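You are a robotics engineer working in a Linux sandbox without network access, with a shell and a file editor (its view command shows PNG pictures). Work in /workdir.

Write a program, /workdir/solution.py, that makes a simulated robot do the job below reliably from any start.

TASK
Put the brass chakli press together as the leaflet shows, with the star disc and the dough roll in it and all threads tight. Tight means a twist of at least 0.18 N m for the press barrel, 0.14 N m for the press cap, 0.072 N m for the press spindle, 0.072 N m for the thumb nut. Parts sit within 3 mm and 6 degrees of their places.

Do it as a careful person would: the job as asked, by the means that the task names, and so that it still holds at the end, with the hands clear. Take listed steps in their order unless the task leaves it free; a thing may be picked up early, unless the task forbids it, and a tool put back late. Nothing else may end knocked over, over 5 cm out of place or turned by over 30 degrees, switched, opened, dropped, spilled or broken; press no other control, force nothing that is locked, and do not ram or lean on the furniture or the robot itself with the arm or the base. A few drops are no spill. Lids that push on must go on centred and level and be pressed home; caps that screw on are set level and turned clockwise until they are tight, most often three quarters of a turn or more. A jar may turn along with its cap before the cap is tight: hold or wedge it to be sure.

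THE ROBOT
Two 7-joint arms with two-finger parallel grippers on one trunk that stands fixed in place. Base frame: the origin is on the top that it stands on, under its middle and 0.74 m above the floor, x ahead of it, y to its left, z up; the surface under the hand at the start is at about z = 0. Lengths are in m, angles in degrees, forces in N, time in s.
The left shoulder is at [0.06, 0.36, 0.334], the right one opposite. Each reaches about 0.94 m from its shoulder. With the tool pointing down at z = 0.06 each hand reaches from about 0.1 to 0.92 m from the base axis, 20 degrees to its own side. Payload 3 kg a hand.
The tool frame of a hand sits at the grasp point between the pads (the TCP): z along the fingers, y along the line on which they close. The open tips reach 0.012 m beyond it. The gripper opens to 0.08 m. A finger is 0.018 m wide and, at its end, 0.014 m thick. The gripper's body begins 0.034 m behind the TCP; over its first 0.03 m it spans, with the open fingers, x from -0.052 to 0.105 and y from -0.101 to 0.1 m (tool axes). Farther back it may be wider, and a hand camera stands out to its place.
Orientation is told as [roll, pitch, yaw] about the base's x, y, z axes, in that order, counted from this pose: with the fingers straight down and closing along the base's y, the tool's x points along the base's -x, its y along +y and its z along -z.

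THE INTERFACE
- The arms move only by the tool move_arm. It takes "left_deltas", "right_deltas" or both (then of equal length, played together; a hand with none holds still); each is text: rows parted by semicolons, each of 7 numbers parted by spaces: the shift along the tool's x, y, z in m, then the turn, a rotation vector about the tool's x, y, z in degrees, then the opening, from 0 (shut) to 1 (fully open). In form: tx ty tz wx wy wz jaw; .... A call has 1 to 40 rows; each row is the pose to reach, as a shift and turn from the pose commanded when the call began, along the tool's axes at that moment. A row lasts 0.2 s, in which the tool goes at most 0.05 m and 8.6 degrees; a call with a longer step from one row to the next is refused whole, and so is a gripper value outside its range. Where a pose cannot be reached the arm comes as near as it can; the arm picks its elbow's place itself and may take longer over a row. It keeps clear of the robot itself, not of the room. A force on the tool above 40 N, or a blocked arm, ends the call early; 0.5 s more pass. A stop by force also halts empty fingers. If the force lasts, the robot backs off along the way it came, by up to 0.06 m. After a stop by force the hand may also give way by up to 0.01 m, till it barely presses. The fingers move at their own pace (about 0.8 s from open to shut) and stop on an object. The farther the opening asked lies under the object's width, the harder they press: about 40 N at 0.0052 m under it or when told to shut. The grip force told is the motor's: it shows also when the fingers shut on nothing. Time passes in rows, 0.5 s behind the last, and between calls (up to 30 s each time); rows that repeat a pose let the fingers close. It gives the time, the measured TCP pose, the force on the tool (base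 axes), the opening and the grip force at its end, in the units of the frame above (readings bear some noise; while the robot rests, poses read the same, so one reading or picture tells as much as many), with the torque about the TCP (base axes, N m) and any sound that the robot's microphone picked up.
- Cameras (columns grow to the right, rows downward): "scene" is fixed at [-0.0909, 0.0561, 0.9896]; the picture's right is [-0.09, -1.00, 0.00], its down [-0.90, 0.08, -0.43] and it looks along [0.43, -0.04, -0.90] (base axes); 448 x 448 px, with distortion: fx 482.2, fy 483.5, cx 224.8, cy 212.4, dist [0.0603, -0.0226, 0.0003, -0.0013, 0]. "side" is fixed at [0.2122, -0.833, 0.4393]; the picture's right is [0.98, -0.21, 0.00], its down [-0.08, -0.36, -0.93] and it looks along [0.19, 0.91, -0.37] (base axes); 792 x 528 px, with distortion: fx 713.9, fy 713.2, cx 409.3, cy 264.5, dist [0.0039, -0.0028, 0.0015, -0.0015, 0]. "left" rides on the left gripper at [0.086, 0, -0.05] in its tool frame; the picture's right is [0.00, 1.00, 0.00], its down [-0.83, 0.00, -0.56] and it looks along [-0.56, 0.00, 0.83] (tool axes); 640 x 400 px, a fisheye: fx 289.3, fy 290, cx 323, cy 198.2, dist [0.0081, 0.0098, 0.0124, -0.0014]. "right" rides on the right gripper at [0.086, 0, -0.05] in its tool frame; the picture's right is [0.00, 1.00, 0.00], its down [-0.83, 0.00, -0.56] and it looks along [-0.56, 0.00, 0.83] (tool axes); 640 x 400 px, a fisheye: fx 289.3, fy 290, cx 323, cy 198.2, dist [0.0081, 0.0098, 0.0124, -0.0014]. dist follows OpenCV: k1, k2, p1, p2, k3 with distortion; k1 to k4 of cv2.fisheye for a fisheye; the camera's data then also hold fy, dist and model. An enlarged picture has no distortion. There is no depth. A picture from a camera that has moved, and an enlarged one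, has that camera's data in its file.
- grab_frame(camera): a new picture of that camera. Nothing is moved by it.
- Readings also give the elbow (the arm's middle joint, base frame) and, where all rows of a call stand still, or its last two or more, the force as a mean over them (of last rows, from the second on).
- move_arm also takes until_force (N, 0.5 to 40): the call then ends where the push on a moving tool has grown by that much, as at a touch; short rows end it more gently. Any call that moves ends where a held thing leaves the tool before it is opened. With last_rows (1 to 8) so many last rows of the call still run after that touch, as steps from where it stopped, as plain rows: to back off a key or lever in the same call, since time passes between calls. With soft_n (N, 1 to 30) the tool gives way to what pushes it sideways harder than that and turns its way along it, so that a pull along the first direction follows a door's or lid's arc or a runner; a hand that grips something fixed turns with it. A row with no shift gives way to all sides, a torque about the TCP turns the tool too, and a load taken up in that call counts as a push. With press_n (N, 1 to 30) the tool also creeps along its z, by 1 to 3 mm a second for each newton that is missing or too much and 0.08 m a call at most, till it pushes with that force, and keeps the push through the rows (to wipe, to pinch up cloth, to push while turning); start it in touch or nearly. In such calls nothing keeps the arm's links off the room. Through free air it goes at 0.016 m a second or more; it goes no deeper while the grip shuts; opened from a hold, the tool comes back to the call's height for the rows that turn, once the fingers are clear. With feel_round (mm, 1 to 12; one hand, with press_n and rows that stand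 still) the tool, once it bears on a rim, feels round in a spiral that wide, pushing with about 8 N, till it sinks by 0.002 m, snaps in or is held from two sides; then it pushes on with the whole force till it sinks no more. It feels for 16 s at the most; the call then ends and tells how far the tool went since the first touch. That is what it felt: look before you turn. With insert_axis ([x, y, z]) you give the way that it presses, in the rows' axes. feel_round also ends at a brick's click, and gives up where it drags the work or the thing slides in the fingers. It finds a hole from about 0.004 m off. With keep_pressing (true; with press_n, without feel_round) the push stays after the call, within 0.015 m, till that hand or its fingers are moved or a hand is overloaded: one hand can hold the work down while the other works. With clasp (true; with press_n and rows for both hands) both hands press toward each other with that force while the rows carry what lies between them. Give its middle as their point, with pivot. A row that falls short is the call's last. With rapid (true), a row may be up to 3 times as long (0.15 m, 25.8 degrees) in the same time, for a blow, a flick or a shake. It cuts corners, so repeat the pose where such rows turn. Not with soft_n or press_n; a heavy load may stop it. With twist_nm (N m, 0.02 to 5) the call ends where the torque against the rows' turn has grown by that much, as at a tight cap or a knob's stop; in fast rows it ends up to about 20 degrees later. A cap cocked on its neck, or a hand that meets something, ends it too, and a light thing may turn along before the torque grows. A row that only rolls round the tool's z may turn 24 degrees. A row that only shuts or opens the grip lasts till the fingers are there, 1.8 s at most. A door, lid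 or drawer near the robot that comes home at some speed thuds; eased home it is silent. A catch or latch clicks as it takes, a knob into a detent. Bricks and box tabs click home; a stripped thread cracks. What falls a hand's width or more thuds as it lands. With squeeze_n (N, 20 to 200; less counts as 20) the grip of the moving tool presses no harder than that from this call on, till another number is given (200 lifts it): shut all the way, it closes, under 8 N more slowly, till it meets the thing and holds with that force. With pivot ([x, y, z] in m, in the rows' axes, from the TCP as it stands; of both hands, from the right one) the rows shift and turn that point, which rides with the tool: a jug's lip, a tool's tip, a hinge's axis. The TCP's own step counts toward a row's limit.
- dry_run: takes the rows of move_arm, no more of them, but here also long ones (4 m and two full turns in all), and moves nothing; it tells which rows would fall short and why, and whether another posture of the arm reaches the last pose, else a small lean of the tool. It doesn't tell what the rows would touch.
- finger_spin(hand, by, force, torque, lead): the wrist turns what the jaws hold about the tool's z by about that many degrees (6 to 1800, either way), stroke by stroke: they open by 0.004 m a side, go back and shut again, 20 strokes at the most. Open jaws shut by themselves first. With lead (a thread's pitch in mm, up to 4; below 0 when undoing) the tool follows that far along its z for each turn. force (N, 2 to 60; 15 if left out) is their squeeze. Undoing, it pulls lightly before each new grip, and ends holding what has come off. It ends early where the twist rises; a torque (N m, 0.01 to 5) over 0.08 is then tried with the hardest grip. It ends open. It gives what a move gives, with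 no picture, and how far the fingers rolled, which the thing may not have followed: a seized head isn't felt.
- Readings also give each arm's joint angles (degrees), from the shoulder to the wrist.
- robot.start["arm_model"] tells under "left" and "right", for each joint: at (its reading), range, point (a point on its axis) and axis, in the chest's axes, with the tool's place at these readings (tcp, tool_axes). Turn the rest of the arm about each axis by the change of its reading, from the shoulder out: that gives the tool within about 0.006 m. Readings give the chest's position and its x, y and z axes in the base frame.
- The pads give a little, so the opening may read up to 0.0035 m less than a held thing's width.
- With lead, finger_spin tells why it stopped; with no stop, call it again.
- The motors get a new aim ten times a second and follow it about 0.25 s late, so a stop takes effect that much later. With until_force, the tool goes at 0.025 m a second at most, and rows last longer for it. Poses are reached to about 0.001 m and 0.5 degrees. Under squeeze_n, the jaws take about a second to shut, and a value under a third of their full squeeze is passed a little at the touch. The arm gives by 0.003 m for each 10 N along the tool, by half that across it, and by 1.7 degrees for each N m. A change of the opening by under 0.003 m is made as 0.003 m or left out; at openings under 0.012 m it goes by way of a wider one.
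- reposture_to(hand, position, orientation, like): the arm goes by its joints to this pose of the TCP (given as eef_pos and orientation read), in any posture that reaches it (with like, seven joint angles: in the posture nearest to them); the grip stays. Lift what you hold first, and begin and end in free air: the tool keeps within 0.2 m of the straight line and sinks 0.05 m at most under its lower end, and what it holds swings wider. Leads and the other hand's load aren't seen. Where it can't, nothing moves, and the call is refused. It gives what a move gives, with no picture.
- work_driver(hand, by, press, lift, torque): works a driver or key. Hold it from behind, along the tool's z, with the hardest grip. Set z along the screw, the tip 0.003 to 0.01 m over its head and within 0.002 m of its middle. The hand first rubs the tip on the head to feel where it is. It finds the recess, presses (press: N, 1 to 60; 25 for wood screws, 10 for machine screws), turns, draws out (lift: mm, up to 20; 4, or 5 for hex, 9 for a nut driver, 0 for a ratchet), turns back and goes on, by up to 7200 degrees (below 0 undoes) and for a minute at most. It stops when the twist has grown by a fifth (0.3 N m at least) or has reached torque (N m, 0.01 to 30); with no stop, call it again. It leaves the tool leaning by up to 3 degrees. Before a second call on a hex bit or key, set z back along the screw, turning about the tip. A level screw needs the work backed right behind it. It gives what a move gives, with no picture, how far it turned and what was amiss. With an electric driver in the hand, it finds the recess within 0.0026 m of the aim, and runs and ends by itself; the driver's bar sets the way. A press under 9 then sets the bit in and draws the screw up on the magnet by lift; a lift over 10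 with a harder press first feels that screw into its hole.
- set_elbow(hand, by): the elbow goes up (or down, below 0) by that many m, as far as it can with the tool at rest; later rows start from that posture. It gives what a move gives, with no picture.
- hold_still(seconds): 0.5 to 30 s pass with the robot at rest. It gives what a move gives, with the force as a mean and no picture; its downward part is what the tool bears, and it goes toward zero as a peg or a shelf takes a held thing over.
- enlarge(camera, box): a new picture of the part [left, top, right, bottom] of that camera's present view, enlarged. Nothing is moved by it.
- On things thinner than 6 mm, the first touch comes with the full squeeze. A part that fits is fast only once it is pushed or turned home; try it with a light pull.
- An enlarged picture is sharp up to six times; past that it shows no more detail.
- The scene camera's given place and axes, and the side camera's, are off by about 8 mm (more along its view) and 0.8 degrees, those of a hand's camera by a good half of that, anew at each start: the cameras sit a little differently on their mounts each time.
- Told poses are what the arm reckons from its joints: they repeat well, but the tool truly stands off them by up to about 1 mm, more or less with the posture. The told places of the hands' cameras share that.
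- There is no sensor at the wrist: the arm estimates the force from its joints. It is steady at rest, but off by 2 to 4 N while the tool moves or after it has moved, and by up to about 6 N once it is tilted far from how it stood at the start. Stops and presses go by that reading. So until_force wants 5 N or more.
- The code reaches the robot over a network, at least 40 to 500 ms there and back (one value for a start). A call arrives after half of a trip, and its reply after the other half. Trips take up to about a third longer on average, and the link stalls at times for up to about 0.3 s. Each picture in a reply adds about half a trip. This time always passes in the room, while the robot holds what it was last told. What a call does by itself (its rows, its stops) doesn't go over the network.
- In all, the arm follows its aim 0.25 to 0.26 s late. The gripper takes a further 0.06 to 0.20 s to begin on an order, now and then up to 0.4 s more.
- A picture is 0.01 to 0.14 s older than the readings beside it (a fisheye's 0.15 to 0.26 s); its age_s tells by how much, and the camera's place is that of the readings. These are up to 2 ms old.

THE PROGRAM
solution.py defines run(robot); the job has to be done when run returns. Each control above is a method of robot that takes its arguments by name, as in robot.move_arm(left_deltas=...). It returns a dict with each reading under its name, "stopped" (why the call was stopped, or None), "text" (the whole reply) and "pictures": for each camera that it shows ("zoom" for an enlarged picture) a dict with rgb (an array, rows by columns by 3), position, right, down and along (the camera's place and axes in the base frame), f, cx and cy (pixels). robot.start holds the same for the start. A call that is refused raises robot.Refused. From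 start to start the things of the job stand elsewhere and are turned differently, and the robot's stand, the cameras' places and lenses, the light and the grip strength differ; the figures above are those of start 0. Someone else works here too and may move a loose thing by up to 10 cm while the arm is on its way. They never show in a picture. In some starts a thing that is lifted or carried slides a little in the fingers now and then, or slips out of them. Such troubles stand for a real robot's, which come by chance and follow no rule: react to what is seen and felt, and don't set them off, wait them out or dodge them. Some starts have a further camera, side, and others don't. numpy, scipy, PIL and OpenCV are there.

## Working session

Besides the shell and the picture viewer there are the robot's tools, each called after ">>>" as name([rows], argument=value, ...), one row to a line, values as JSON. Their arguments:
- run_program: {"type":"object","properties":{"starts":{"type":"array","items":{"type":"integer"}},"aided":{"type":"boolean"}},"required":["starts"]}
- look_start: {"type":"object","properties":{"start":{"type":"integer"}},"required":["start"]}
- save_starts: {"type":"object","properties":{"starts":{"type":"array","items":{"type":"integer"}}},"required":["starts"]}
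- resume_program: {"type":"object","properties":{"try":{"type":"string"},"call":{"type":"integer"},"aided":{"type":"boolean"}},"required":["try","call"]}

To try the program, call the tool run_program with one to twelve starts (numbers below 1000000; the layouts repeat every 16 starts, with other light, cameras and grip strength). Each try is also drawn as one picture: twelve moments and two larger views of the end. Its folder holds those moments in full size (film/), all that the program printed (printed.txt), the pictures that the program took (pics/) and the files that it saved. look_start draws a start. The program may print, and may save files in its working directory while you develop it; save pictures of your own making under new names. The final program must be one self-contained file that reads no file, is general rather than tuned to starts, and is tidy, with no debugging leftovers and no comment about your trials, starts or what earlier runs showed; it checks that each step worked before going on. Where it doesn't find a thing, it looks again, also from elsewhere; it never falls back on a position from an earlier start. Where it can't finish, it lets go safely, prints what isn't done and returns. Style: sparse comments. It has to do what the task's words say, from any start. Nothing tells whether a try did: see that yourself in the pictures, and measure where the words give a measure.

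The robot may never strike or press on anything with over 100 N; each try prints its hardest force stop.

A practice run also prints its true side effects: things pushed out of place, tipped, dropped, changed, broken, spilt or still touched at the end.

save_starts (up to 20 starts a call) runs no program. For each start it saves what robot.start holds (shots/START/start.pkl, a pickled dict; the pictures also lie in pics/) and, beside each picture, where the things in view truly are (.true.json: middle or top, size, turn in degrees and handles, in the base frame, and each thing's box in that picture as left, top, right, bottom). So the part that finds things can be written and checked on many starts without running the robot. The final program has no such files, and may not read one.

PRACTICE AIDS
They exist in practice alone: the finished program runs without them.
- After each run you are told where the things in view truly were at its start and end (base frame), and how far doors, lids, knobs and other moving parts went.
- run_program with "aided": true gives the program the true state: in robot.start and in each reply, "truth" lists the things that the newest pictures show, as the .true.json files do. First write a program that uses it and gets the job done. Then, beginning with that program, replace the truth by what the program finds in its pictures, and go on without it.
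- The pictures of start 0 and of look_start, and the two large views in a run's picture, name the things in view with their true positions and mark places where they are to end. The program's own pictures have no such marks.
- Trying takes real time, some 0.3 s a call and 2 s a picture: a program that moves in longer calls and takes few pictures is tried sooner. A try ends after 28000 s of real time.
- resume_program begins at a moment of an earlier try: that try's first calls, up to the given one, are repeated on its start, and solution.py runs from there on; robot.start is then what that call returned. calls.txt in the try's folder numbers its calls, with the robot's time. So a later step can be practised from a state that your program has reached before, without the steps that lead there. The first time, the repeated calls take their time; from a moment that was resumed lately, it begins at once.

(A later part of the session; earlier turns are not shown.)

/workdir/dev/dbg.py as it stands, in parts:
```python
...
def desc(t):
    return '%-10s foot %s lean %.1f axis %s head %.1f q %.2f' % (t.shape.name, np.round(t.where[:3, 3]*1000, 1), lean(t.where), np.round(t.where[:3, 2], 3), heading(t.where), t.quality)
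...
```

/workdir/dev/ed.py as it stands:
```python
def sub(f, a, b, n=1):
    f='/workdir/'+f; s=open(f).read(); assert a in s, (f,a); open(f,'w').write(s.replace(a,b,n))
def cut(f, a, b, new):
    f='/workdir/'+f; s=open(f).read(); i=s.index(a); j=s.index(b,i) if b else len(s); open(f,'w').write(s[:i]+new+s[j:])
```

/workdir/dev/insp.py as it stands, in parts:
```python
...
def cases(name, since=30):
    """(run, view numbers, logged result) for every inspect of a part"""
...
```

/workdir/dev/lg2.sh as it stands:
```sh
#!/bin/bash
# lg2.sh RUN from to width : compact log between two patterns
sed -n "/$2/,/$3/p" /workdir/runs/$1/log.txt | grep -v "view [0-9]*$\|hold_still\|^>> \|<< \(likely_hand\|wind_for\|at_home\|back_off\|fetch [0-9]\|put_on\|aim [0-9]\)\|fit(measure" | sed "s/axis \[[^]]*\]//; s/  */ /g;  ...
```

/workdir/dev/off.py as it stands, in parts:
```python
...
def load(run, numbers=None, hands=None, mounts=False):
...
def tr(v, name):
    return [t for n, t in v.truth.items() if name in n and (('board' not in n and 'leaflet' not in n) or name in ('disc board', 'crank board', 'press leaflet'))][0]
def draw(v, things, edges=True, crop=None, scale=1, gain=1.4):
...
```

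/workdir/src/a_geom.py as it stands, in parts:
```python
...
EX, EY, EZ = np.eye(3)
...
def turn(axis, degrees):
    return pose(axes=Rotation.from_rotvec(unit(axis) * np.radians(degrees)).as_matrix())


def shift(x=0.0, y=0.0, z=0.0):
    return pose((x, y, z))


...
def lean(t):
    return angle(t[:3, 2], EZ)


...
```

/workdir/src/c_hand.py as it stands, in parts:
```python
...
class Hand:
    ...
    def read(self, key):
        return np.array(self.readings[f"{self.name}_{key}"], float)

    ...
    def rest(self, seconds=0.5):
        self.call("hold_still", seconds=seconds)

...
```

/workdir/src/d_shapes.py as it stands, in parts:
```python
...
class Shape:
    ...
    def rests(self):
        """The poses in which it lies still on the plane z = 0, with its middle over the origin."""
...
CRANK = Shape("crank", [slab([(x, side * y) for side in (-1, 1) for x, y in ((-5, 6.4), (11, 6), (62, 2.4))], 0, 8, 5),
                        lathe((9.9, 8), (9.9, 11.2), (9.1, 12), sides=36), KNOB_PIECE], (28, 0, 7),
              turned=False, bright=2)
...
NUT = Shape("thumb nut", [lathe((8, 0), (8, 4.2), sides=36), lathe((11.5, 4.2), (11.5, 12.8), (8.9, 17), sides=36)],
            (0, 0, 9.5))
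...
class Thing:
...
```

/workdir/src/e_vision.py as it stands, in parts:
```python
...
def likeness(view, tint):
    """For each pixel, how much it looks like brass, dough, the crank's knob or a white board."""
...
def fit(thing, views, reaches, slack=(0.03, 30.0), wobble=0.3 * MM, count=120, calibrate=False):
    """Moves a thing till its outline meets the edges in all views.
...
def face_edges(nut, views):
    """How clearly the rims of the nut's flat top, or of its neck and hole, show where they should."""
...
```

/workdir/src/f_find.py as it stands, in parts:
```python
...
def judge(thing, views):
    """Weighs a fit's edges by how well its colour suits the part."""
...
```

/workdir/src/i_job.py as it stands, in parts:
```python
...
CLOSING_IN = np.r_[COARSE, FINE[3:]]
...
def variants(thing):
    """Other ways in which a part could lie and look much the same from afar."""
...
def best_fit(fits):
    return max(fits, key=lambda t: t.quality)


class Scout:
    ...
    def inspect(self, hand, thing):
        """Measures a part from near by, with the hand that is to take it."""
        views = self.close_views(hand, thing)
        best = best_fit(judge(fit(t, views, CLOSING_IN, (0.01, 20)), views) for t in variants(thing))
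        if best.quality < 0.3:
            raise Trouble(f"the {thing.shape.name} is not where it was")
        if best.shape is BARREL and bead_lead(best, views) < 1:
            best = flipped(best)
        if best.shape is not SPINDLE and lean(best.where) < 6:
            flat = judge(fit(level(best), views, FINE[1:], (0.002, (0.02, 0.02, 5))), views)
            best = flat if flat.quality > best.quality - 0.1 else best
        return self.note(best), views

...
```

```bash
cd /workdir && cat > /tmp/e2.py <<'EOF'
exec(open('/workdir/dev/ed.py').read())
sub('src/i_job.py', '''        best = best_fit(judge(fit(t, views, CLOSING_IN, (0.01, 20)), views) for t in variants(thing))
''', '''        if thing.shape is NUT:
            # Its outline is nearly a ball's, so it is fitted only in the ways in which it can rest.
            fits = [judge(fit(t, views, CLOSING_IN, (0.01, (0.05, 0.05, 20))), views) for t in variants(thing)[1:]]
            best = max(fits, key=lambda t: t.quality + face_edges(t, views))
        else:
            best = best_fit(judge(fit(t, views, CLOSING_IN, (0.01, 20)), views) for t in variants(thing))
''')
EOF
python3 /tmp/e2.py; dev/lg2.sh 053_start11 "CHECKPOINT spindle" "CHECKPOINT crank" 200 | grep -v "reposture_to\|^ #[0-9]* [0-9]* rows" | head -120
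```

```text
CHECKPOINT spindle call 748 t 1329.3
TRUTH ring [228, -21] t0 z[0, 14] | star disc [228, -21] t0 z[3, 5] | dough roll [227, -21] t0 z[5, 55] | piston [227, -22] t0 z[55, 88] | crank [251, -318] t0 z[8, 51] | barrel [228, -21] t0 z[5, 95]
<< plan_pick 4.2s crank foot [ 231.6 -295.4 7.6] lean 0.3 head -49.6 q 0.58 | pick left cost 0.8 around 285 slant -5 open 34
 fit(inspect) crank foot [ 231.3 -295.2 7.9] lean 0.0 head -49.0 q 0.79
<< inspect 0.6s crank foot [ 231.3 -295.2 7.9] lean 0.0 head -49.0 q 0.61
<< plan_pick 4.1s crank foot [ 231.3 -295.2 7.9] lean 0.0 head -49.0 q 0.61 | pick left cost 0.6 around 300 slant -10 open 34
 fit(pick_up) crank foot [ 231.7 -295.5 8.4] lean 0.3 head -49.2 q 0.86
 fit(pick_up) crank foot [ 231.8 -295.4 8.4] lean 0.0 head -49.3 q 0.84
<< pick_up 0.2s 
<< measure_load 0.1s crank foot [ 33.6 -51.9 24. ] lean 169.8 head 118.7 q 0.87
<< let_down 0.0s 
<< set_down 0.1s 
<< plan_pick 0.1s crank foot [ 256.1 -155.8 8. ] lean 0.0 head -60.1 q 0.87 | pick left cost 3.6 around 0 slant 0 open 36
<< inspect 0.8s crank foot [ 255.2 -155.8 9.4] lean 13.5 head -63.0 q 0.33
<< plan_pick 6.7s crank foot [ 255.2 -155.8 9.4] lean 13.5 head -63.0 q 0.33 | pick left cost 0.6 around 240 slant 0 open 34
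 fit(pick_up) crank foot [ 255. -156.1 9.7] lean 13.4 head -63.0 q 0.38
 fit(pick_up) crank foot [ 255. -155.8 9.3] lean 13.6 head -62.9 q 0.59
<< pick_up 0.3s 
<< measure_load TROUBLE the crank is not in the hand as it was
<< set_down TROUBLE the crank is not in the hand as it was
<< fetch TROUBLE the crank is not in the hand as it was
TRUTH ring [228, -21] t0 z[0, 14] | star disc [228, -21] t0 z[3, 5] | dough roll [227, -21] t0 z[5, 55] | piston [227, -22] t0 z[55, 88] | crank [268, -183] t14 z[54, 110] | barrel [228, -21] t0 z[5, 
<< let_down 0.0s 
<< put_away 0.7s 
<< survey 0.5s 
<< survey 0.4s 
<< locate_press 2.1s press foot [227.7 -21.2 0.6] lean 0.0 head -1.1 q 0.74
<< search_press 3.0s 
<< take_stock 13.4s spare disc foot [315. 265.5 22.1] lean 2.4 head -0.0 q 1.00
 spare disc foot [315.3 125.2 22. ] lean 0.5 head -0.0 q 0.98
 thumb nut foot [ 159.3 -166.6 8.9] lean 5.4 head -0.2 q 0.88
 crank foot [ 258.8 -156.8 8.1] lean 6.1 head -62.8 q 0.51
<< recover 17.9s 
<< plan_pick 8.2s crank foot [ 258.8 -156.8 8.1] lean 6.1 head -62.8 q 0.51 | pick left cost 0.8 around 300 slant 15 open 34
 fit(inspect) crank foot [ 258.8 -157.4 9. ] lean 0.0 head -63.2 q 0.67
<< inspect 0.9s crank foot [ 258.8 -157.4 9. ] lean 0.0 head -63.2 q 0.53
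<< plan_pick 7.1s crank foot [ 258.8 -157.4 9. ] lean 0.0 head -63.2 q 0.53 | pick left cost 0.5 around 0 slant 0 open 34
 fit(pick_up) crank foot [ 258.7 -157.6 8. ] lean 0.1 head -63.2 q 0.95
 fit(pick_up) crank foot [ 258.7 -157.4 8.5] lean 0.0 head -63.2 q 0.76
<< pick_up 0.3s 
<< measure_load 0.1s crank foot [59.1 -0.1 31.4] lean 179.6 head 179.8 q 0.92
<< let_down 0.0s 
<< set_down 0.2s 
<< plan_pick 0.1s crank foot [ 256.3 -155.8 8. ] lean 0.0 head -59.8 q 0.92 | pick left cost 3.9 around 0 slant 0 open 36
<< inspect 1.1s crank foot [ 254.7 -154.6 9.1] lean 12.2 head -62.1 q 0.37
<< plan_pick 7.5s crank foot [ 254.7 -154.6 9.1] lean 12.2 head -62.1 q 0.37 | pick left cost 0.6 around 240 slant 0 open 34
 fit(pick_up) crank foot [ 254.3 -154.9 9.1] lean 12.0 head -62.4 q 0.51
 fit(pick_up) crank foot [ 254.7 -154.7 9.2] lean 12.2 head -62.0 q 0.62
<< pick_up 0.2s 
<< measure_load TROUBLE the crank is not in the hand as it was
<< set_down TROUBLE the crank is not in the hand as it was
<< fetch TROUBLE the crank is not in the hand as it was
TRUTH ring [228, -21] t0 z[0, 14] | star disc [228, -21] t0 z[3, 5] | dough roll [227, -21] t0 z[5, 55] | piston [227, -22] t0 z[55, 88] | crank [268, -182] t12 z[55, 109] | barrel [228, -21] t0 z[5, 
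<< let_down 0.0s 
<< put_away 0.5s 
<< survey 0.5s 
<< survey 0.5s 
<< locate_press 1.4s press foot [227.6 -21.4 0.6] lean 0.0 head -0.9 q 0.74
<< search_press 2.0s 
<< take_stock 7.8s spare disc foot [314.9 265.5 21.4] lean 2.2 head -0.0 q 1.00
 spare disc foot [315.2 125.1 22.1] lean 0.8 head -0.0 q 0.99
 thumb nut foot [ 158.6 -174.9 21.6] lean 119.2 head 93.2 q 0.85
 crank foot [ 257.8 -156.7 7.6] lean 3.2 head -60.6 q 0.67
<< recover 11.2s 
<< plan_pick 8.5s crank foot [ 257.8 -156.7 7.6] lean 3.2 head -60.6 q 0.67 | pick left cost 0.6 around 285 slant 10 open 34
<< inspect 1.0s crank foot [ 257.4 -156.4 8.7] lean 9.4 head -62.6 q 0.43
<< plan_pick 7.5s crank foot [ 257.4 -156.4 8.7] lean 9.4 head -62.6 q 0.43 | pick left cost 0.7 around 45 slant 10 open 34
 fit(pick_up) crank foot [ 258.6 -155.2 9.4] lean 9.3 head -61.9 q 0.53
 fit(pick_up) crank foot [ 257.3 -156.3 8.7] lean 10.9 head -62.8 q 0.52
<< pick_up 0.3s 
<< measure_load 0.1s crank foot [37.4 40.8 34.5] lean 169.4 head -138.0 q 0.84
<< let_down 0.0s 
<< set_down 0.2s 
<< plan_pick 0.1s crank foot [ 276.9 -153.9 8. ] lean 0.0 head -105.0 q 0.84 | pick left cost 3.8 around 0 slant 0 open 36
<< inspect 1.0s crank foot [ 278.3 -153.3 9.4] lean 9.5 head -110.1 q 0.39
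<< plan_pick 7.0s crank foot [ 278.3 -153.3 9.4] lean 9.5 head -110.1 q 0.39 | pick left cost 0.6 around 90 slant 0 open 34
 fit(pick_up) crank foot [ 277.1 -153.3 10.7] lean 9.2 head -109.4 q 0.85
 fit(pick_up) crank foot [ 278.3 -153.2 9.4] lean 8.7 head -109.8 q 0.70
<< pick_up 0.3s 
<< measure_load 0.1s crank foot [ 0.9 59. 31.6] lean 179.6 head -91.3 q 0.55
<< let_down 0.0s 
<< set_down 0.2s 
<< plan_pick 0.1s crank foot [ 283.6 -155.8 8. ] lean 0.0 head -120.0 q 0.55 | pick left cost 3.6 around 0 slant 0 open 36
 fit(inspect) crank foot [ 284.2 -157.5 8.5] lean 0.0 head -121.2 q 0.75
<< inspect 0.9s crank foot [ 284.2 -157.5 8.5] lean 0.0 head -121.2 q 0.75
<< plan_pick 0.1s crank foot [ 284.2 -157.5 8.5] lean 0.0 head -121.2 q 0.75 | pick left cost 3.2 around 0 slant 0 open 36
 fit(pick_up) crank foot [ 284.5 -157.1 9.2] lean 0.2 head -121.1 q 0.77
 fit(pick_up) crank foot [ 284.2 -157.5 8.5] lean 0.0 head -121.2 q 0.78
<< pick_up 0.2s 
<< measure_load 0.2s crank foot [-0.5 -0. 13.8] lean 179.2 head -179.7 q 0.91
<< locate_press 0.1s press foot [227.5 -21. -0.1] lean 0.0 head -0.0 q 0.62
 fit(come_down) press foot [227.8 -21.3 0.2] lean 0.0 head -0.0 q 0.81
<< measure_load 0.1s crank foot [-0.5 0. 13.7] lean 179.4 head -179.4 q 0.33
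<< come_down 0.3s 
<< slip_on 0.1s 
<< examine 3.0s crank foot [227. -21.7 170.3] lean 0.0 head -69.7 q 0.59
<< complete 103.8s 
CHECKPOINT crank call 999 t 1835.2
```

```bash
cd /workdir && cat src/h_grips.py
```

```text
# ---------------------------------------------------------------- choosing grips

@dataclass(eq=False)
class Grip:
    """The tool on a part: turned round the part's axis, then slanted off it about the closing line."""
    where: np.ndarray
    width: float
    around: float
    slant: float
    back: float


def grips(width, height, slants=(0,), backs=(0,), arounds=range(0, 360, 15), x=0, tip=0):
    return [Grip(shift(x * MM, 0, height * MM) @ turn(EZ, around) @ turn(EY, slant) @ turn(EX, tip)
                 @ pose(axes=TOOL_DOWN) @ shift(z=-back * MM), width * MM, around, slant, back)
            for around in arounds for slant in slants for back in backs]


def either_way(low, high, step=5):
    return sorted({sign * slant for slant in range(low, high + 1, step) for sign in (-1, 1)})


def by_the_ends(length, x=0):
    return [grip for tip in (-90, 90) for grip in grips(length, length / 2, backs=(*SHALLOW, 11, 13), x=x, tip=tip)]


SKIM = 6.5
SHALLOW = (0, 3, 6, 8.5)
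ANY_SLANT = either_way(0, 180, 10)
WORKING_GRIPS = {
    DISC: grips(48, 8) + grips(48, 8, backs=(SKIM,)), BARREL: grips(50, 81), DOUGH: grips(39.5, 48),
    PISTON: grips(14, 29), CAP: grips(22, 27), SPINDLE: grips(18, 79), CRANK: grips(20, 14, arounds=(0,)),
    NUT: grips(23, 14.5),
}
RIGHTING_GRIPS = {
    DISC: [],
    BARREL: grips(50, 74, either_way(25, 70)) + grips(50, 16, either_way(110, 155)),
    DOUGH: grips(39.5, 31, either_way(0, 75)),
    PISTON: grips(14, 24, either_way(0, 110), SHALLOW),
    CAP: grips(58, 7, either_way(0, 180), SHALLOW) + grips(22, 22, either_way(0, 60), SHALLOW),
    SPINDLE: grips(18, 76, either_way(25, 75), SHALLOW),
    CRANK: grips(17.5, 30, either_way(0, 130), SHALLOW, x=60),
    NUT: grips(23, 9, either_way(0, 180), SHALLOW),
}
SHIFTING_GRIPS = {
    DISC: [],
    BARREL: [grip for height in (14, 30, 45, 60, 76) for grip in grips(50, height, ANY_SLANT, (0, 4, 7))],
    DOUGH: grips(39.5, 25, ANY_SLANT, SHALLOW) + by_the_ends(49.6),
    PISTON: grips(14, 20, ANY_SLANT, SHALLOW) + grips(43, 1.5, ANY_SLANT, SHALLOW) + by_the_ends(32.5),
    CAP: grips(58, 7, ANY_SLANT, SHALLOW) + grips(22, 22, ANY_SLANT, SHALLOW),
    SPINDLE: grips(18, 76, ANY_SLANT, SHALLOW) + grips(9.8, 56, ANY_SLANT, SHALLOW),
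    CRANK: (grips(17.5, 30, ANY_SLANT, SHALLOW, x=60) + grips(20, 6, ANY_SLANT, SHALLOW, (0, 180))
            + by_the_ends(8, x=30)),
    NUT: grips(23, 9, ANY_SLANT, SHALLOW) + grips(23, 13, ANY_SLANT, SHALLOW) + by_the_ends(17),
}
MAY_LEAN = {BARREL: 5, DOUGH: 10, PISTON: 25, CAP: 25, SPINDLE: 0, CRANK: 20, NUT: 20, DISC: 0}
APPROACH = 0.05


@dataclass
class Pick:
    """A way to take a part. rest is the pose in which it is then set down; a working grip has none."""
    cost: float
    grip: Grip
    opening: float
    hand: Hand = None
    postures: np.ndarray = None
    rest: np.ndarray = None


def tidy_frame(thing):
    """Gives a round part the frame whose x points highest, so that grips square to the table are among its grips."""
    if not thing.shape.turned:
        return thing
    where = thing.where
    if thing.shape is DOUGH and where[2, 2] < -0.5:
        where = flipped(thing).where
    return replace(thing, where=frame(where[:3, 3], where[:3, 2], EZ if abs(where[2, 2]) < 0.97 else EX))


def level(thing):
    return thing.turned(np.cross(thing.where[:3, 2], EZ), lean(thing.where))


def flipped(thing):
    middle = shift(z=thing.shape.height / 2)
    return replace(thing, where=thing.where @ middle @ turn(EX, 180) @ inverse(middle))


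def clear_picks(room, thing, choice):
    """The grips that the open hand can get to without a touch, the best first."""
    air = airborne(room.boards, thing)
    thing = thing.moved(shift(z=-air * (abs(air) < 0.003)))
    choice = [g for g in choice if thing.where[2] @ g.where[:, 2] < -0.45 and abs(thing.where[2] @ g.where[:, 1]) < 0.55]
    picks = []
    for spare, extra in ((0.016, 0.0), (0.008, 0.8)):
        for width in {g.width for g in choice}:
            group, opening = [g for g in choice if g.width == width], min(width + spare, FULL_GAP)
            tools = np.array([thing.where @ g.where for g in group])
            near = np.full(len(group), np.inf)
            for back in (0, 0.015, 0.03, APPROACH):
                live = np.flatnonzero(near > 0.0012)
                if len(live):
                    open_hand = tools[live] @ shift(z=-back)
                    near[live] = np.minimum(near[live], room.tool_clearance(open_hand, opening, extra=thing))
            picks += [Pick(g.back / 6 + extra + 2 * (1 - ramp(d, 0.001, 0.007)) + 3 * abs(t[2, 1]) + (t[2, 2] + 1), g, opening)
                      for g, d, t in zip(group, near, tools) if d > 0.0012]
    return sorted(picks, key=lambda p: p.cost)


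def reachable_picks(room, thing, picks, hands):
    """The picks with the hand and the postures for each, the best first. hands tells each hand's handicap."""
    found = []
    for hand, handicap in hands.items() if picks else ():
        tools = [thing.where @ p.grip.where for p in picks]
        postures, costs = room.postures(hand, [[t @ shift(z=-APPROACH), t, shift(z=0.07) @ t] for t in tools])
        found += [replace(p, cost=p.cost + cost + handicap + room.whim(), hand=hand, postures=q)
                  for p, q, cost in zip(picks, postures, costs) if np.isfinite(cost)]
    return sorted(found, key=lambda p: p.cost)


def sampled(picks, batch):
    """One of four batches, each with some of the best picks and some from all over the rest."""
    return picks[batch:32:4] + picks[32 + batch::max(4, len(picks) // 32)]


def grounded(shape, where):
    """The same pose with the part's middle over the origin and its lowest point at z = 0."""
    middle = apply(where, shape.middle)
    return shift(-middle[0], -middle[1], -apply(where, shape.points)[:, 2].min()) @ where


def way_to_set_down(thing, grip, tilt):
    """A pose in which the part can be let go with the hand clear of a flat top, and its cost.

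    The pose is near to the given tilt; without one, the part keeps its own.
    """
    balls = hand_balls(min(grip.width + 0.016, FULL_GAP))
    best = None, np.inf
    for leaning in range(0, 1 if tilt is None else MAY_LEAN[thing.shape] + 1, 5):
        aim = thing.where if tilt is None else turn(EY, -np.sign(grip.slant) * (tilt + leaning)) @ turn(EZ, -grip.around)
        where = grounded(thing.shape, aim)
        tool = where @ grip.where
        drop = max(0.0, 0.0025 - np.min(apply(tool, balls[:, :3])[:, 2] - balls[:, 3]))
        cost = leaning / 8 + drop / 0.003
        if tool[2, 2] < -0.4 and drop < (0.002 if thing.shape in (BARREL, DOUGH) else 0.005) and cost < best[1]:
            best = shift(z=drop) @ where, cost
    return best


def free_spots(room, shape, upright):
    """Level places with room round them to set a part down and take it again from above."""
    if shape is SPINDLE and upright:
        spots = np.array([t.where[:3, 3] for t in room.stands if t.shape is HOLDER]).reshape(-1, 3)
        return spots, np.zeros(len(spots))
    if shape is DISC:
        spots = np.array([t.where[:3, 3] for t in room.stands if t.shape is PEDESTAL]).reshape(-1, 3) + (0, 0, PEDESTAL.height)
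        spots = spots[room.clearance(spots[:, None], 0.0, [PEDESTAL, BOARD], floor=False) > 0.02]
        return spots, np.zeros(len(spots))
    spots = np.array([(x, y, 0.0) for x in np.arange(0.17, 0.45, 0.02) for y in np.arange(-0.36, 0.37, 0.02)])
    spread = norm((shape.points - shape.middle)[:, :2]).max() if upright else shape.reach
    heights = ground(room.boards, spots[:, None] + ring_of(12, spread + 0.008))
    spots[:, 2] = heights[:, 0]
    space = room.clearance(spots[:, None] + (0, 0, 0.02), 0.0, [BOARD, shape], floor=False) - spread
    handy = [np.abs(norm((spots - hand.arm.shoulder)[:, :2]) - 0.52) < 0.18 for hand in room.workers()]
    keep = (np.ptp(heights, axis=1) == 0) & (space > 0.02) & np.any(handy, axis=0)
    return spots[keep], 2 * (1 - ramp(space[keep], 0.02, 0.07))


def plan_set_down(room, pick, thing):
    """Places at which the part can be set down, the best first, each with its cost and postures."""
    spots, costs = free_spots(room, thing.shape, lean(pick.rest) < 45)
    costs = costs + 4 * norm(spots - thing.middle) + 6 * np.maximum(0, norm(spots[:, :2] - (0.3, 0)) - 0.15)
    order = np.argsort(costs)[:36]
    places = np.array([pose(spots[k]) @ turn(EZ, yaw) @ pick.rest for k in order for yaw in range(0, 360, 30)])
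    if not len(places):
        return []
    tools = places @ pick.grip.where
    near = np.minimum(*(room.tool_clearance(tools @ shift(z=-back), pick.opening, skip=[thing.shape]) for back in (0, APPROACH)))
    start = thing.where @ pick.grip.where
    swing = norm(rotvec(start[:3, :3].T @ tools[:, :3, :3]))
    costs = np.where(near > 0.0015, np.repeat(costs[order], 12) + 2 * (1 - ramp(near, 0.002, 0.012)) + 0.3 * swing, np.inf)
    costs = costs.reshape(-1, 12)
    best = [12 * spot + yaw for yaw in range(12) for spot in np.argsort(costs[:, yaw])[[0, len(costs) // 4]]
            if np.isfinite(costs[spot, yaw])]
    if not best:
        return []
    paths = [[shift(z=APPROACH) @ tools[k], tools[k], tools[k] @ shift(z=-APPROACH)] for k in best]
    postures, strain = room.postures(pick.hand, paths, pick.postures[-1])
    total = costs.ravel()[best] + strain
    return [(total[k], places[best[k]], postures[k]) for k in np.argsort(total) if np.isfinite(total[k])]


def settled(room, thing):
    """How a part comes to rest when it is let go."""
    thing = level(thing) if lean(thing.where) < 45 else thing
    return tidy_frame(thing.moved(shift(z=ground(room.boards, thing.middle) - thing.points[:, 2].min())))


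def working_pick(room, thing, hands):
    """The best grip for working a part that stands upright into the press, or None."""
    workers = dict.fromkeys(hands, 3.0) if thing.shape is DISC else {}
    workers.update(room.workers())
    hands = {hand: cost + workers[hand] for hand, cost in hands.items() if hand in workers}
    picks = clear_picks(room, thing, WORKING_GRIPS[thing.shape]) if lean(thing.where) < 35 else []
    for batch in (picks[:24], picks[24:]):
        for pick in reachable_picks(room, thing, batch, hands):
            return pick
    return None


def moves(room, thing, hands, choice, tilt):
    """Ways to take a part and set it down at a tilt: the part, the pick, the place and the postures there."""
    things = [thing] + [tidy_frame(flipped(thing))] * int(thing.shape is DOUGH and abs(thing.where[2, 2]) < 0.5)
    options = []
    for variant in things:
        picks, ways = clear_picks(room, variant, choice), {}
        for pick in picks:
            ways[pick.grip] = ways.get(pick.grip) or way_to_set_down(variant, pick.grip, tilt)
            pick.rest, pick.cost = ways[pick.grip][0], pick.cost + ways[pick.grip][1]
        options.append((variant, sorted((p for p in picks if np.isfinite(p.cost)), key=lambda p: p.cost)))
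    for batch in range(4):
        found = [(variant, pick) for variant, picks in options
                 for pick in reachable_picks(room, variant, sampled(picks, batch), hands)]
        plans = []
        for variant, pick in sorted(found, key=lambda f: f[1].cost)[:8]:
            places = plan_set_down(room, pick, variant)
            if places:
                plans.append((pick.cost + places[0][0], variant, pick, places))
            if len(plans) == 3:
                break
        if plans:
            _, variant, pick, places = min(plans, key=lambda p: p[0])
            yield from ((variant, pick, place, postures) for _, place, postures in places[:12:2])


def plan_move(room, thing, hands):
    """A move that stands the part upright, or else one after which that can be done."""
    shape, both = thing.shape, dict.fromkeys(room.hands, 0.0)
    kinds = [(RIGHTING_GRIPS, 0)] + [(RIGHTING_GRIPS, 90)] * int(lean(thing.where) > 120) + [(SHIFTING_GRIPS, None)]
    doubtful = []
    for choice, tilt in kinds:
        for plan in moves(room, thing, hands, choice[shape], tilt):
            then = settled(room, Thing(shape, plan[2]))
            if lean(then.where) < 45:
                leads_on = working_pick(room, then, both)
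            else:
                leads_on = any(moves(room, then, both, RIGHTING_GRIPS[shape], 90 * (lean(then.where) > 120)))
            if leads_on:
                return plan
            doubtful.append(plan)
    if not doubtful:
        raise Trouble(f"the {shape.name} cannot be taken where it lies")
    return doubtful[0]
```

```bash
cd /workdir && cat > /tmp/c1.py <<'EOF'
exec(open('/workdir/dev/insp.py').read().split("if __name__")[0])
print([round(lean(r),1) for r in CRANK.rests()])
for run, nums, res in cases('crank'):
    V, H = load(run, nums, mounts=True)
    if not V[1].truth: continue
    t = tr(V[1], 'crank')
    print(run, nums, V[0].hand.name, t['centre'], 'tilt', t['tilt'], 'yaw', t['yaw'], '| seen', res and (res[1], res[3]), '' if res and abs(res[1]-t['tilt']) < 4 else 'BAD')
EOF
python3 /tmp/c1.py; cat src/d_shapes.py
```

```text
[np.float64(0.0), np.float64(90.0), np.float64(180.0), np.float64(90.0)]
032_start11 [98, 99] left [0.251, -0.318, 0.03] tilt 0 yaw -50.0 | seen (0.0, 0.61) 
032_start11 [102, 103] left [0.271, -0.182, 0.03] tilt 0 yaw -46.0 | seen (0.0, 0.62) 
036_start3 [79, 80] left [0.252, -0.252, 0.03] tilt 0 yaw -11.0 | seen (0.0, 0.71) 
036_start3 [100, 101] left [0.352, -0.086, 0.017] tilt 90 yaw 134.0 | seen (89.9, 0.65) 
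036_start3 [104, 105] right [0.299, -0.129, 0.018] tilt 88 yaw 134.0 | seen (86.8, 0.49) 
036_start3 [108, 109] left [0.312, -0.142, 0.03] tilt 0 yaw -33.0 | seen (0.0, 0.82) 
036_start3 [124, 125] left [0.444, 0.139, 0.01] tilt 101 yaw 108.0 | seen (101.1, 0.63) 
036_start3 [128, 129] left [0.301, -0.138, 0.018] tilt 88 yaw 79.0 | seen (82.4, 0.55) BAD
036_start3 [132, 133] left [0.272, -0.123, 0.03] tilt 0 yaw -60.0 | seen (0.0, 0.7) 
036_start3 [148, 149] left [0.435, 0.006, 0.01] tilt 88 yaw 78.0 | seen (87.8, 0.79) 
036_start3 [152, 153] left [0.289, -0.155, 0.018] tilt 88 yaw -10.0 | seen (86.6, 0.72) 
036_start3 [156, 157] left [0.271, -0.122, 0.03] tilt 0 yaw -59.0 | seen (0.0, 0.61) 
036_start3 [173, 174] left [0.312, -0.12, 0.03] tilt 0 yaw 6.0 | seen (0.0, 0.82) 
036_start4 [80, 81] left [0.19, -0.248, 0.03] tilt 0 yaw 59.0 | seen (0.0, 0.81) 
036_start4 [84, 85] left [0.252, -0.139, 0.03] tilt 0 yaw 45.0 | seen (5.4, 0.85) BAD
036_start4 [88, 89] left [0.252, -0.138, 0.03] tilt 0 yaw 44.0 | seen (0.0, 0.84) 
048_start1 [95, 96] right [0.227, -0.101, 0.03] tilt 0 yaw 18.0 | seen (7.8, 0.88) BAD
048_start1 [99, 100] right [0.253, -0.08, 0.03] tilt 0 yaw 0.0 | seen (0.0, 0.84) 
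048_start3 [79, 80] left [0.252, -0.252, 0.03] tilt 0 yaw -11.0 | seen (0.0, 0.73) 
053_start11 [113, 114] left [0.251, -0.318, 0.03] tilt 0 yaw -50.0 | seen (0.0, 0.61) 
053_start11 [117, 118] left [0.27, -0.182, 0.03] tilt 0 yaw -61.0 | seen (13.5, 0.33) BAD
053_start11 [127, 128] left [0.272, -0.184, 0.03] tilt 0 yaw -63.0 | seen (0.0, 0.53) 
053_start11 [131, 132] left [0.27, -0.18, 0.03] tilt 0 yaw -60.0 | seen (12.2, 0.37) BAD
053_start11 [141, 142] left [0.272, -0.183, 0.03] tilt 0 yaw -61.0 | seen (9.4, 0.43) BAD
053_start11 [145, 146] left [0.269, -0.181, 0.03] tilt 0 yaw -110.0 | seen (9.5, 0.39) BAD
053_start11 [149, 150] left [0.269, -0.183, 0.03] tilt 0 yaw -121.0 | seen (0.0, 0.75) 
053_start4 [80, 81] left [0.19, -0.248, 0.03] tilt 0 yaw 59.0 | seen (0.0, 0.83) 
053_start4 [84, 85] left [0.251, -0.138, 0.03] tilt 0 yaw 60.0 | seen (0.0, 0.76) 
053_start5 [94, 95] left [0.24, -0.316, 0.022] tilt 0 yaw -178.0 | seen (0.0, 0.8) 
053_start5 [98, 99] left [0.248, -0.14, 0.03] tilt 0 yaw -180.0 | seen (0.0, 0.65) 
053_start9 [99, 100] left [0.306, -0.337, 0.01] tilt 88 yaw -173.0 | seen (86.3, 0.75) 
053_start9 [108, 109] left [0.304, -0.343, 0.01] tilt 88 yaw -172.0 | seen (87.2, 0.85) 
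053_start9 [117, 118] left [0.311, -0.352, 0.01] tilt 88 yaw -170.0 | seen (87.4, 0.89) 
053_start9 [119, 120] right [0.311, -0.352, 0.01] tilt 88 yaw -170.0 | seen (87.7, 0.81) 
053_start9 [127, 128] left [0.311, -0.352, 0.01] tilt 88 yaw -170.0 | seen (86.0, 0.87) 
053_start9 [131, 132] left [0.293, -0.14, 0.03] tilt 0 yaw 61.0 | seen (0.0, 0.82) 
053_start9 [140, 141] left [0.283, -0.158, 0.03] tilt 0 yaw 61.0 | seen (0.0, 0.82) 


# ---------------------------------------------------------------- the things

def lathe(*profile, x=0.0, sides=60):
    """A convex turned piece from (radius, height) pairs in mm."""
    a = np.linspace(0, 2 * np.pi, sides, endpoint=False)
    rings = [np.column_stack([x + r * np.cos(a), r * np.sin(a), np.full(sides, z)]) for r, z in profile]
    return np.vstack(rings) * MM, True


def slab(corners, low, high, rounding=0.0):
    a = np.linspace(0, 2 * np.pi, 24 if rounding else 1, endpoint=False)
    rim = (np.array(corners)[:, None] + rounding * np.column_stack([np.cos(a), np.sin(a)])).reshape(-1, 2)
    rim = cv2.convexHull(rim.astype(np.float32))[:, 0]
    return np.vstack([np.column_stack([rim, np.full(len(rim), z)]) for z in (low, high)]) * MM, False


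def oblong(x, y):
    return [(x, y), (-x, y), (-x, -y), (x, -y)]


class Shape:
    """A union of convex pieces. Its origin is the middle of its foot and z is its axis.

    With bright, only so many of the pieces have a colour whose edge can be told.
    """

    def __init__(self, name, pieces, middle, bore=(), tint="brass", turned=True, members=(), bright=None):
        self.name, self.tint, self.turned, self.solids = name, tint, turned, pieces
        self.members, self.bright = (self, *members), bright
        self.pieces = [points for points, _ in pieces]
        self.bore = [points for points, _ in bore]
        self.points = np.vstack(self.pieces)
        self.middle = np.array(middle) * MM
        self.height = self.points[:, 2].max()
        self.reach = norm(self.points - self.middle).max()
        self.blocks = [((p.max(0) + p.min(0)) / 2, (p.max(0) - p.min(0)) / 2, is_round) for p, is_round in pieces]

    def distance(self, points, pieces=None):
        nearest = np.inf
        for centre, half, is_round in self.blocks[:pieces]:
            d = np.abs(points - centre)
            if is_round:
                d, half = np.stack([np.hypot(d[..., 0], d[..., 1]), d[..., 2]], axis=-1), half[1:]
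            d = d - half
            nearest = np.minimum(nearest, norm(np.maximum(d, 0)) + np.minimum(d.max(axis=-1), 0))
        return nearest

    def rests(self):
        """The poses in which it lies still on the plane z = 0, with its middle over the origin."""
        found = []
        tilts = np.arange(0.0, 360.0, 1.0)
        heights = np.array([-apply(turn(EX, t), self.points - self.middle)[:, 2].min() for t in tilts])
        for k, tilt in enumerate(tilts):
            around = heights[np.arange(k - 8, k + 9) % len(tilts)]
            if heights[k] <= around.min() and min(around[0], around[-1]) > heights[k] + 0.05 * MM:
                if tilt <= 180 or not self.turned:
                    found.append(shift(z=heights[k]) @ turn(EX, tilt) @ pose(-self.middle))
        return found


RING = Shape("ring", [lathe((28.4, 0), (29, 0.6), (29, 13.4), (28.4, 14))], (0, 0, 6),
             bore=[lathe((19, 0)), lathe((19, 3)), lathe((25.5, 13.5))])
RING_FACE = Shape("ring", [lathe((29, 13.4), (28.4, 14))], (0, 0, 6), bore=[lathe((19, 3))], tint="lit",
                  members=[RING])
DISC = Shape("star disc", [lathe((24, 0), (24, 2))], (0, 0, 1))
FULL_RING = Shape("ring", RING.solids, (0, 0, 6), members=[RING, DISC])
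SPARE = Shape("spare disc", DISC.solids, (0, 0, 1))
BARREL = Shape("barrel", [lathe((24.6, 0), (25, 8), (25, 82), (24.6, 90))], (0, 0, 45))
BORE = 22 * MM
DOUGH = Shape("dough roll", [lathe((17.5, 0), (19.5, 2.6), (20.4, 25), (19.5, 47.3), (17.8, 49.6))],
              (0, 0, 25), tint="dough")
PISTON = Shape("piston", [lathe((21.5, 0), (21.5, 2.4), (7, 4)), lathe((7, 4), (7, 31.5), (6, 32.5), sides=36)],
               (0, 0, 8.5))
CAP = Shape("cap", [lathe((29, 0), (29, 11.5), (27.5, 13)), lathe((11, 13), (11, 27), sides=36)], (0, 0, 11))
SPINDLE_HEAD = [lathe((9, 70), (9, 82), sides=36), lathe((4.96, 82), (4.96, 94), sides=24),
                lathe((3, 94), (3, 101), (2, 102.5), sides=24)]
SPINDLE = Shape("spindle", [lathe((4.9, 0), (4.9, 70), sides=24), *SPINDLE_HEAD], (0, 0, 56))
KNOB_PIECE = lathe((6, 8), (8.3, 13.5), (9, 37), (8.3, 40.5), (6, 43), x=60, sides=36)
CRANK = Shape("crank", [slab([(x, side * y) for side in (-1, 1) for x, y in ((-5, 6.4), (11, 6), (62, 2.4))], 0, 8, 5),
                        lathe((9.9, 8), (9.9, 11.2), (9.1, 12), sides=36), KNOB_PIECE], (28, 0, 7),
              turned=False, bright=2)
KNOB = Shape("knob", [KNOB_PIECE], (60, 0, 25), members=[CRANK])
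NUT = Shape("thumb nut", [lathe((8, 0), (8, 4.2), sides=36), lathe((11.5, 4.2), (11.5, 12.8), (8.9, 17), sides=36)],
            (0, 0, 9.5))

BOARD = Shape("board", [slab(oblong(100, 95), 0, 8, 15)], (0, 0, 4), tint="white", turned=False)
HOLDER = Shape("holder", [lathe((17, 0), (15, 36))], (0, 0, 18), tint="white")
PEDESTAL = Shape("pedestal", [lathe((14, 0), (14, 14))], (0, 0, 7), tint="white")
LEAFLET = Shape("leaflet", [(np.array([(x, y, z) for y in (-0.21, 0.21)
                                       for x, z in ((0, 0), (0.193, 0), (0.19, 0.265))]), False)],
                (96, 0, 0), tint="white", turned=False)
LEAFLET_SLOPE = unit((-0.265, 0, 0.187))


def stack(parts):
    """One shape for parts that stand on a common axis, given with the heights of their feet."""
    solids = [(points + (0, 0, height), is_round) for shape, height in parts
              for points, is_round in shape.solids[:shape.bright]]
    top = max(points[:, 2].max() for points, _ in solids)
    shapes = [shape for shape, _ in parts]
    return Shape("press", solids, (0, 0, top / 2 / MM), turned=CRANK not in shapes, members=[*shapes, DISC, DOUGH, PISTON])


@dataclass(eq=False)
class Thing:
    shape: Shape
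    where: np.ndarray
    quality: float = 0.0

    @property
    def middle(self):
        return apply(self.where, self.shape.middle)

    @property
    def points(self):
        return apply(self.where, self.shape.points)

    @property
    def top(self):
        return self.points[:, 2].max()

    def moved(self, change):
        return replace(self, where=change @ self.where)

    def spun(self, degrees):
        return replace(self, where=self.where @ turn(EZ, degrees))

    def turned(self, axis, degrees):
        return self.moved(pose(self.middle) @ turn(axis, degrees) @ pose(-self.middle))

    def distance(self, points):
        local = apply(inverse(self.where), points)
        d = self.shape.distance(local)
        return np.maximum(d, local @ LEAFLET_SLOPE) if self.shape is LEAFLET else d
```

```bash
cd /workdir && cat > /tmp/c2.py <<'EOF'
exec(open('/workdir/dev/insp.py').read().split("if __name__")[0])
ims=[]
for run,nums in (('053_start11',[117,118]),('053_start11',[131,132]),('048_start1',[95,96])):
    V,H=load(run,nums,mounts=True)
    t=tr(V[1],'crank')
    th=Thing(CRANK, shift(t['centre'][0],t['centre'][1],0.008)@turn(EZ,t['yaw'])@shift(-0.0296))
    f=judge(fit(th,V,CLOSING_IN,(0.01,20)),V); c=judge(fit(th,V,CLOSING_IN,(0.01,(0.05,0.05,20))),V)
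    print(desc(f), '|', desc(c))
    for v in V:
        ims.append(draw(v,[c],gain=1.0)); ims.append(cv2.cvtColor(likeness(v,'brass'),cv2.COLOR_GRAY2BGR))
cv2.imwrite('/tmp/a.png', np.vstack([np.hstack([cv2.resize(i,(400,400)) for i in ims[k:k+4]]) for k in range(0,12,4)]))
EOF
python3 /tmp/c2.py
```

```text
crank      mid [ 269.4 -180.7   12.2] lean 13.6 axis [ 0.232 -0.037  0.972] head -62.9 q 0.33 | crank      mid [ 269.6 -179.9   15.6] lean 0.0 axis [-0.  0.  1.] head -60.3 q 0.40
crank      mid [ 269.3 -179.3   12.8] lean 12.3 axis [ 0.213 -0.008  0.977] head -62.0 q 0.40 | crank      mid [ 269.4 -178.6   15.6] lean 0.0 axis [ 0. -0.  1.] head -59.9 q 0.42
crank      mid [ 224.9 -101.6   15.2] lean 4.4 axis [ 0.023 -0.073  0.997] head 18.1 q 0.86 | crank      mid [ 224.8 -100.9   15.9] lean 0.0 axis [-0. -0.  1.] head 18.0 q 0.72
```

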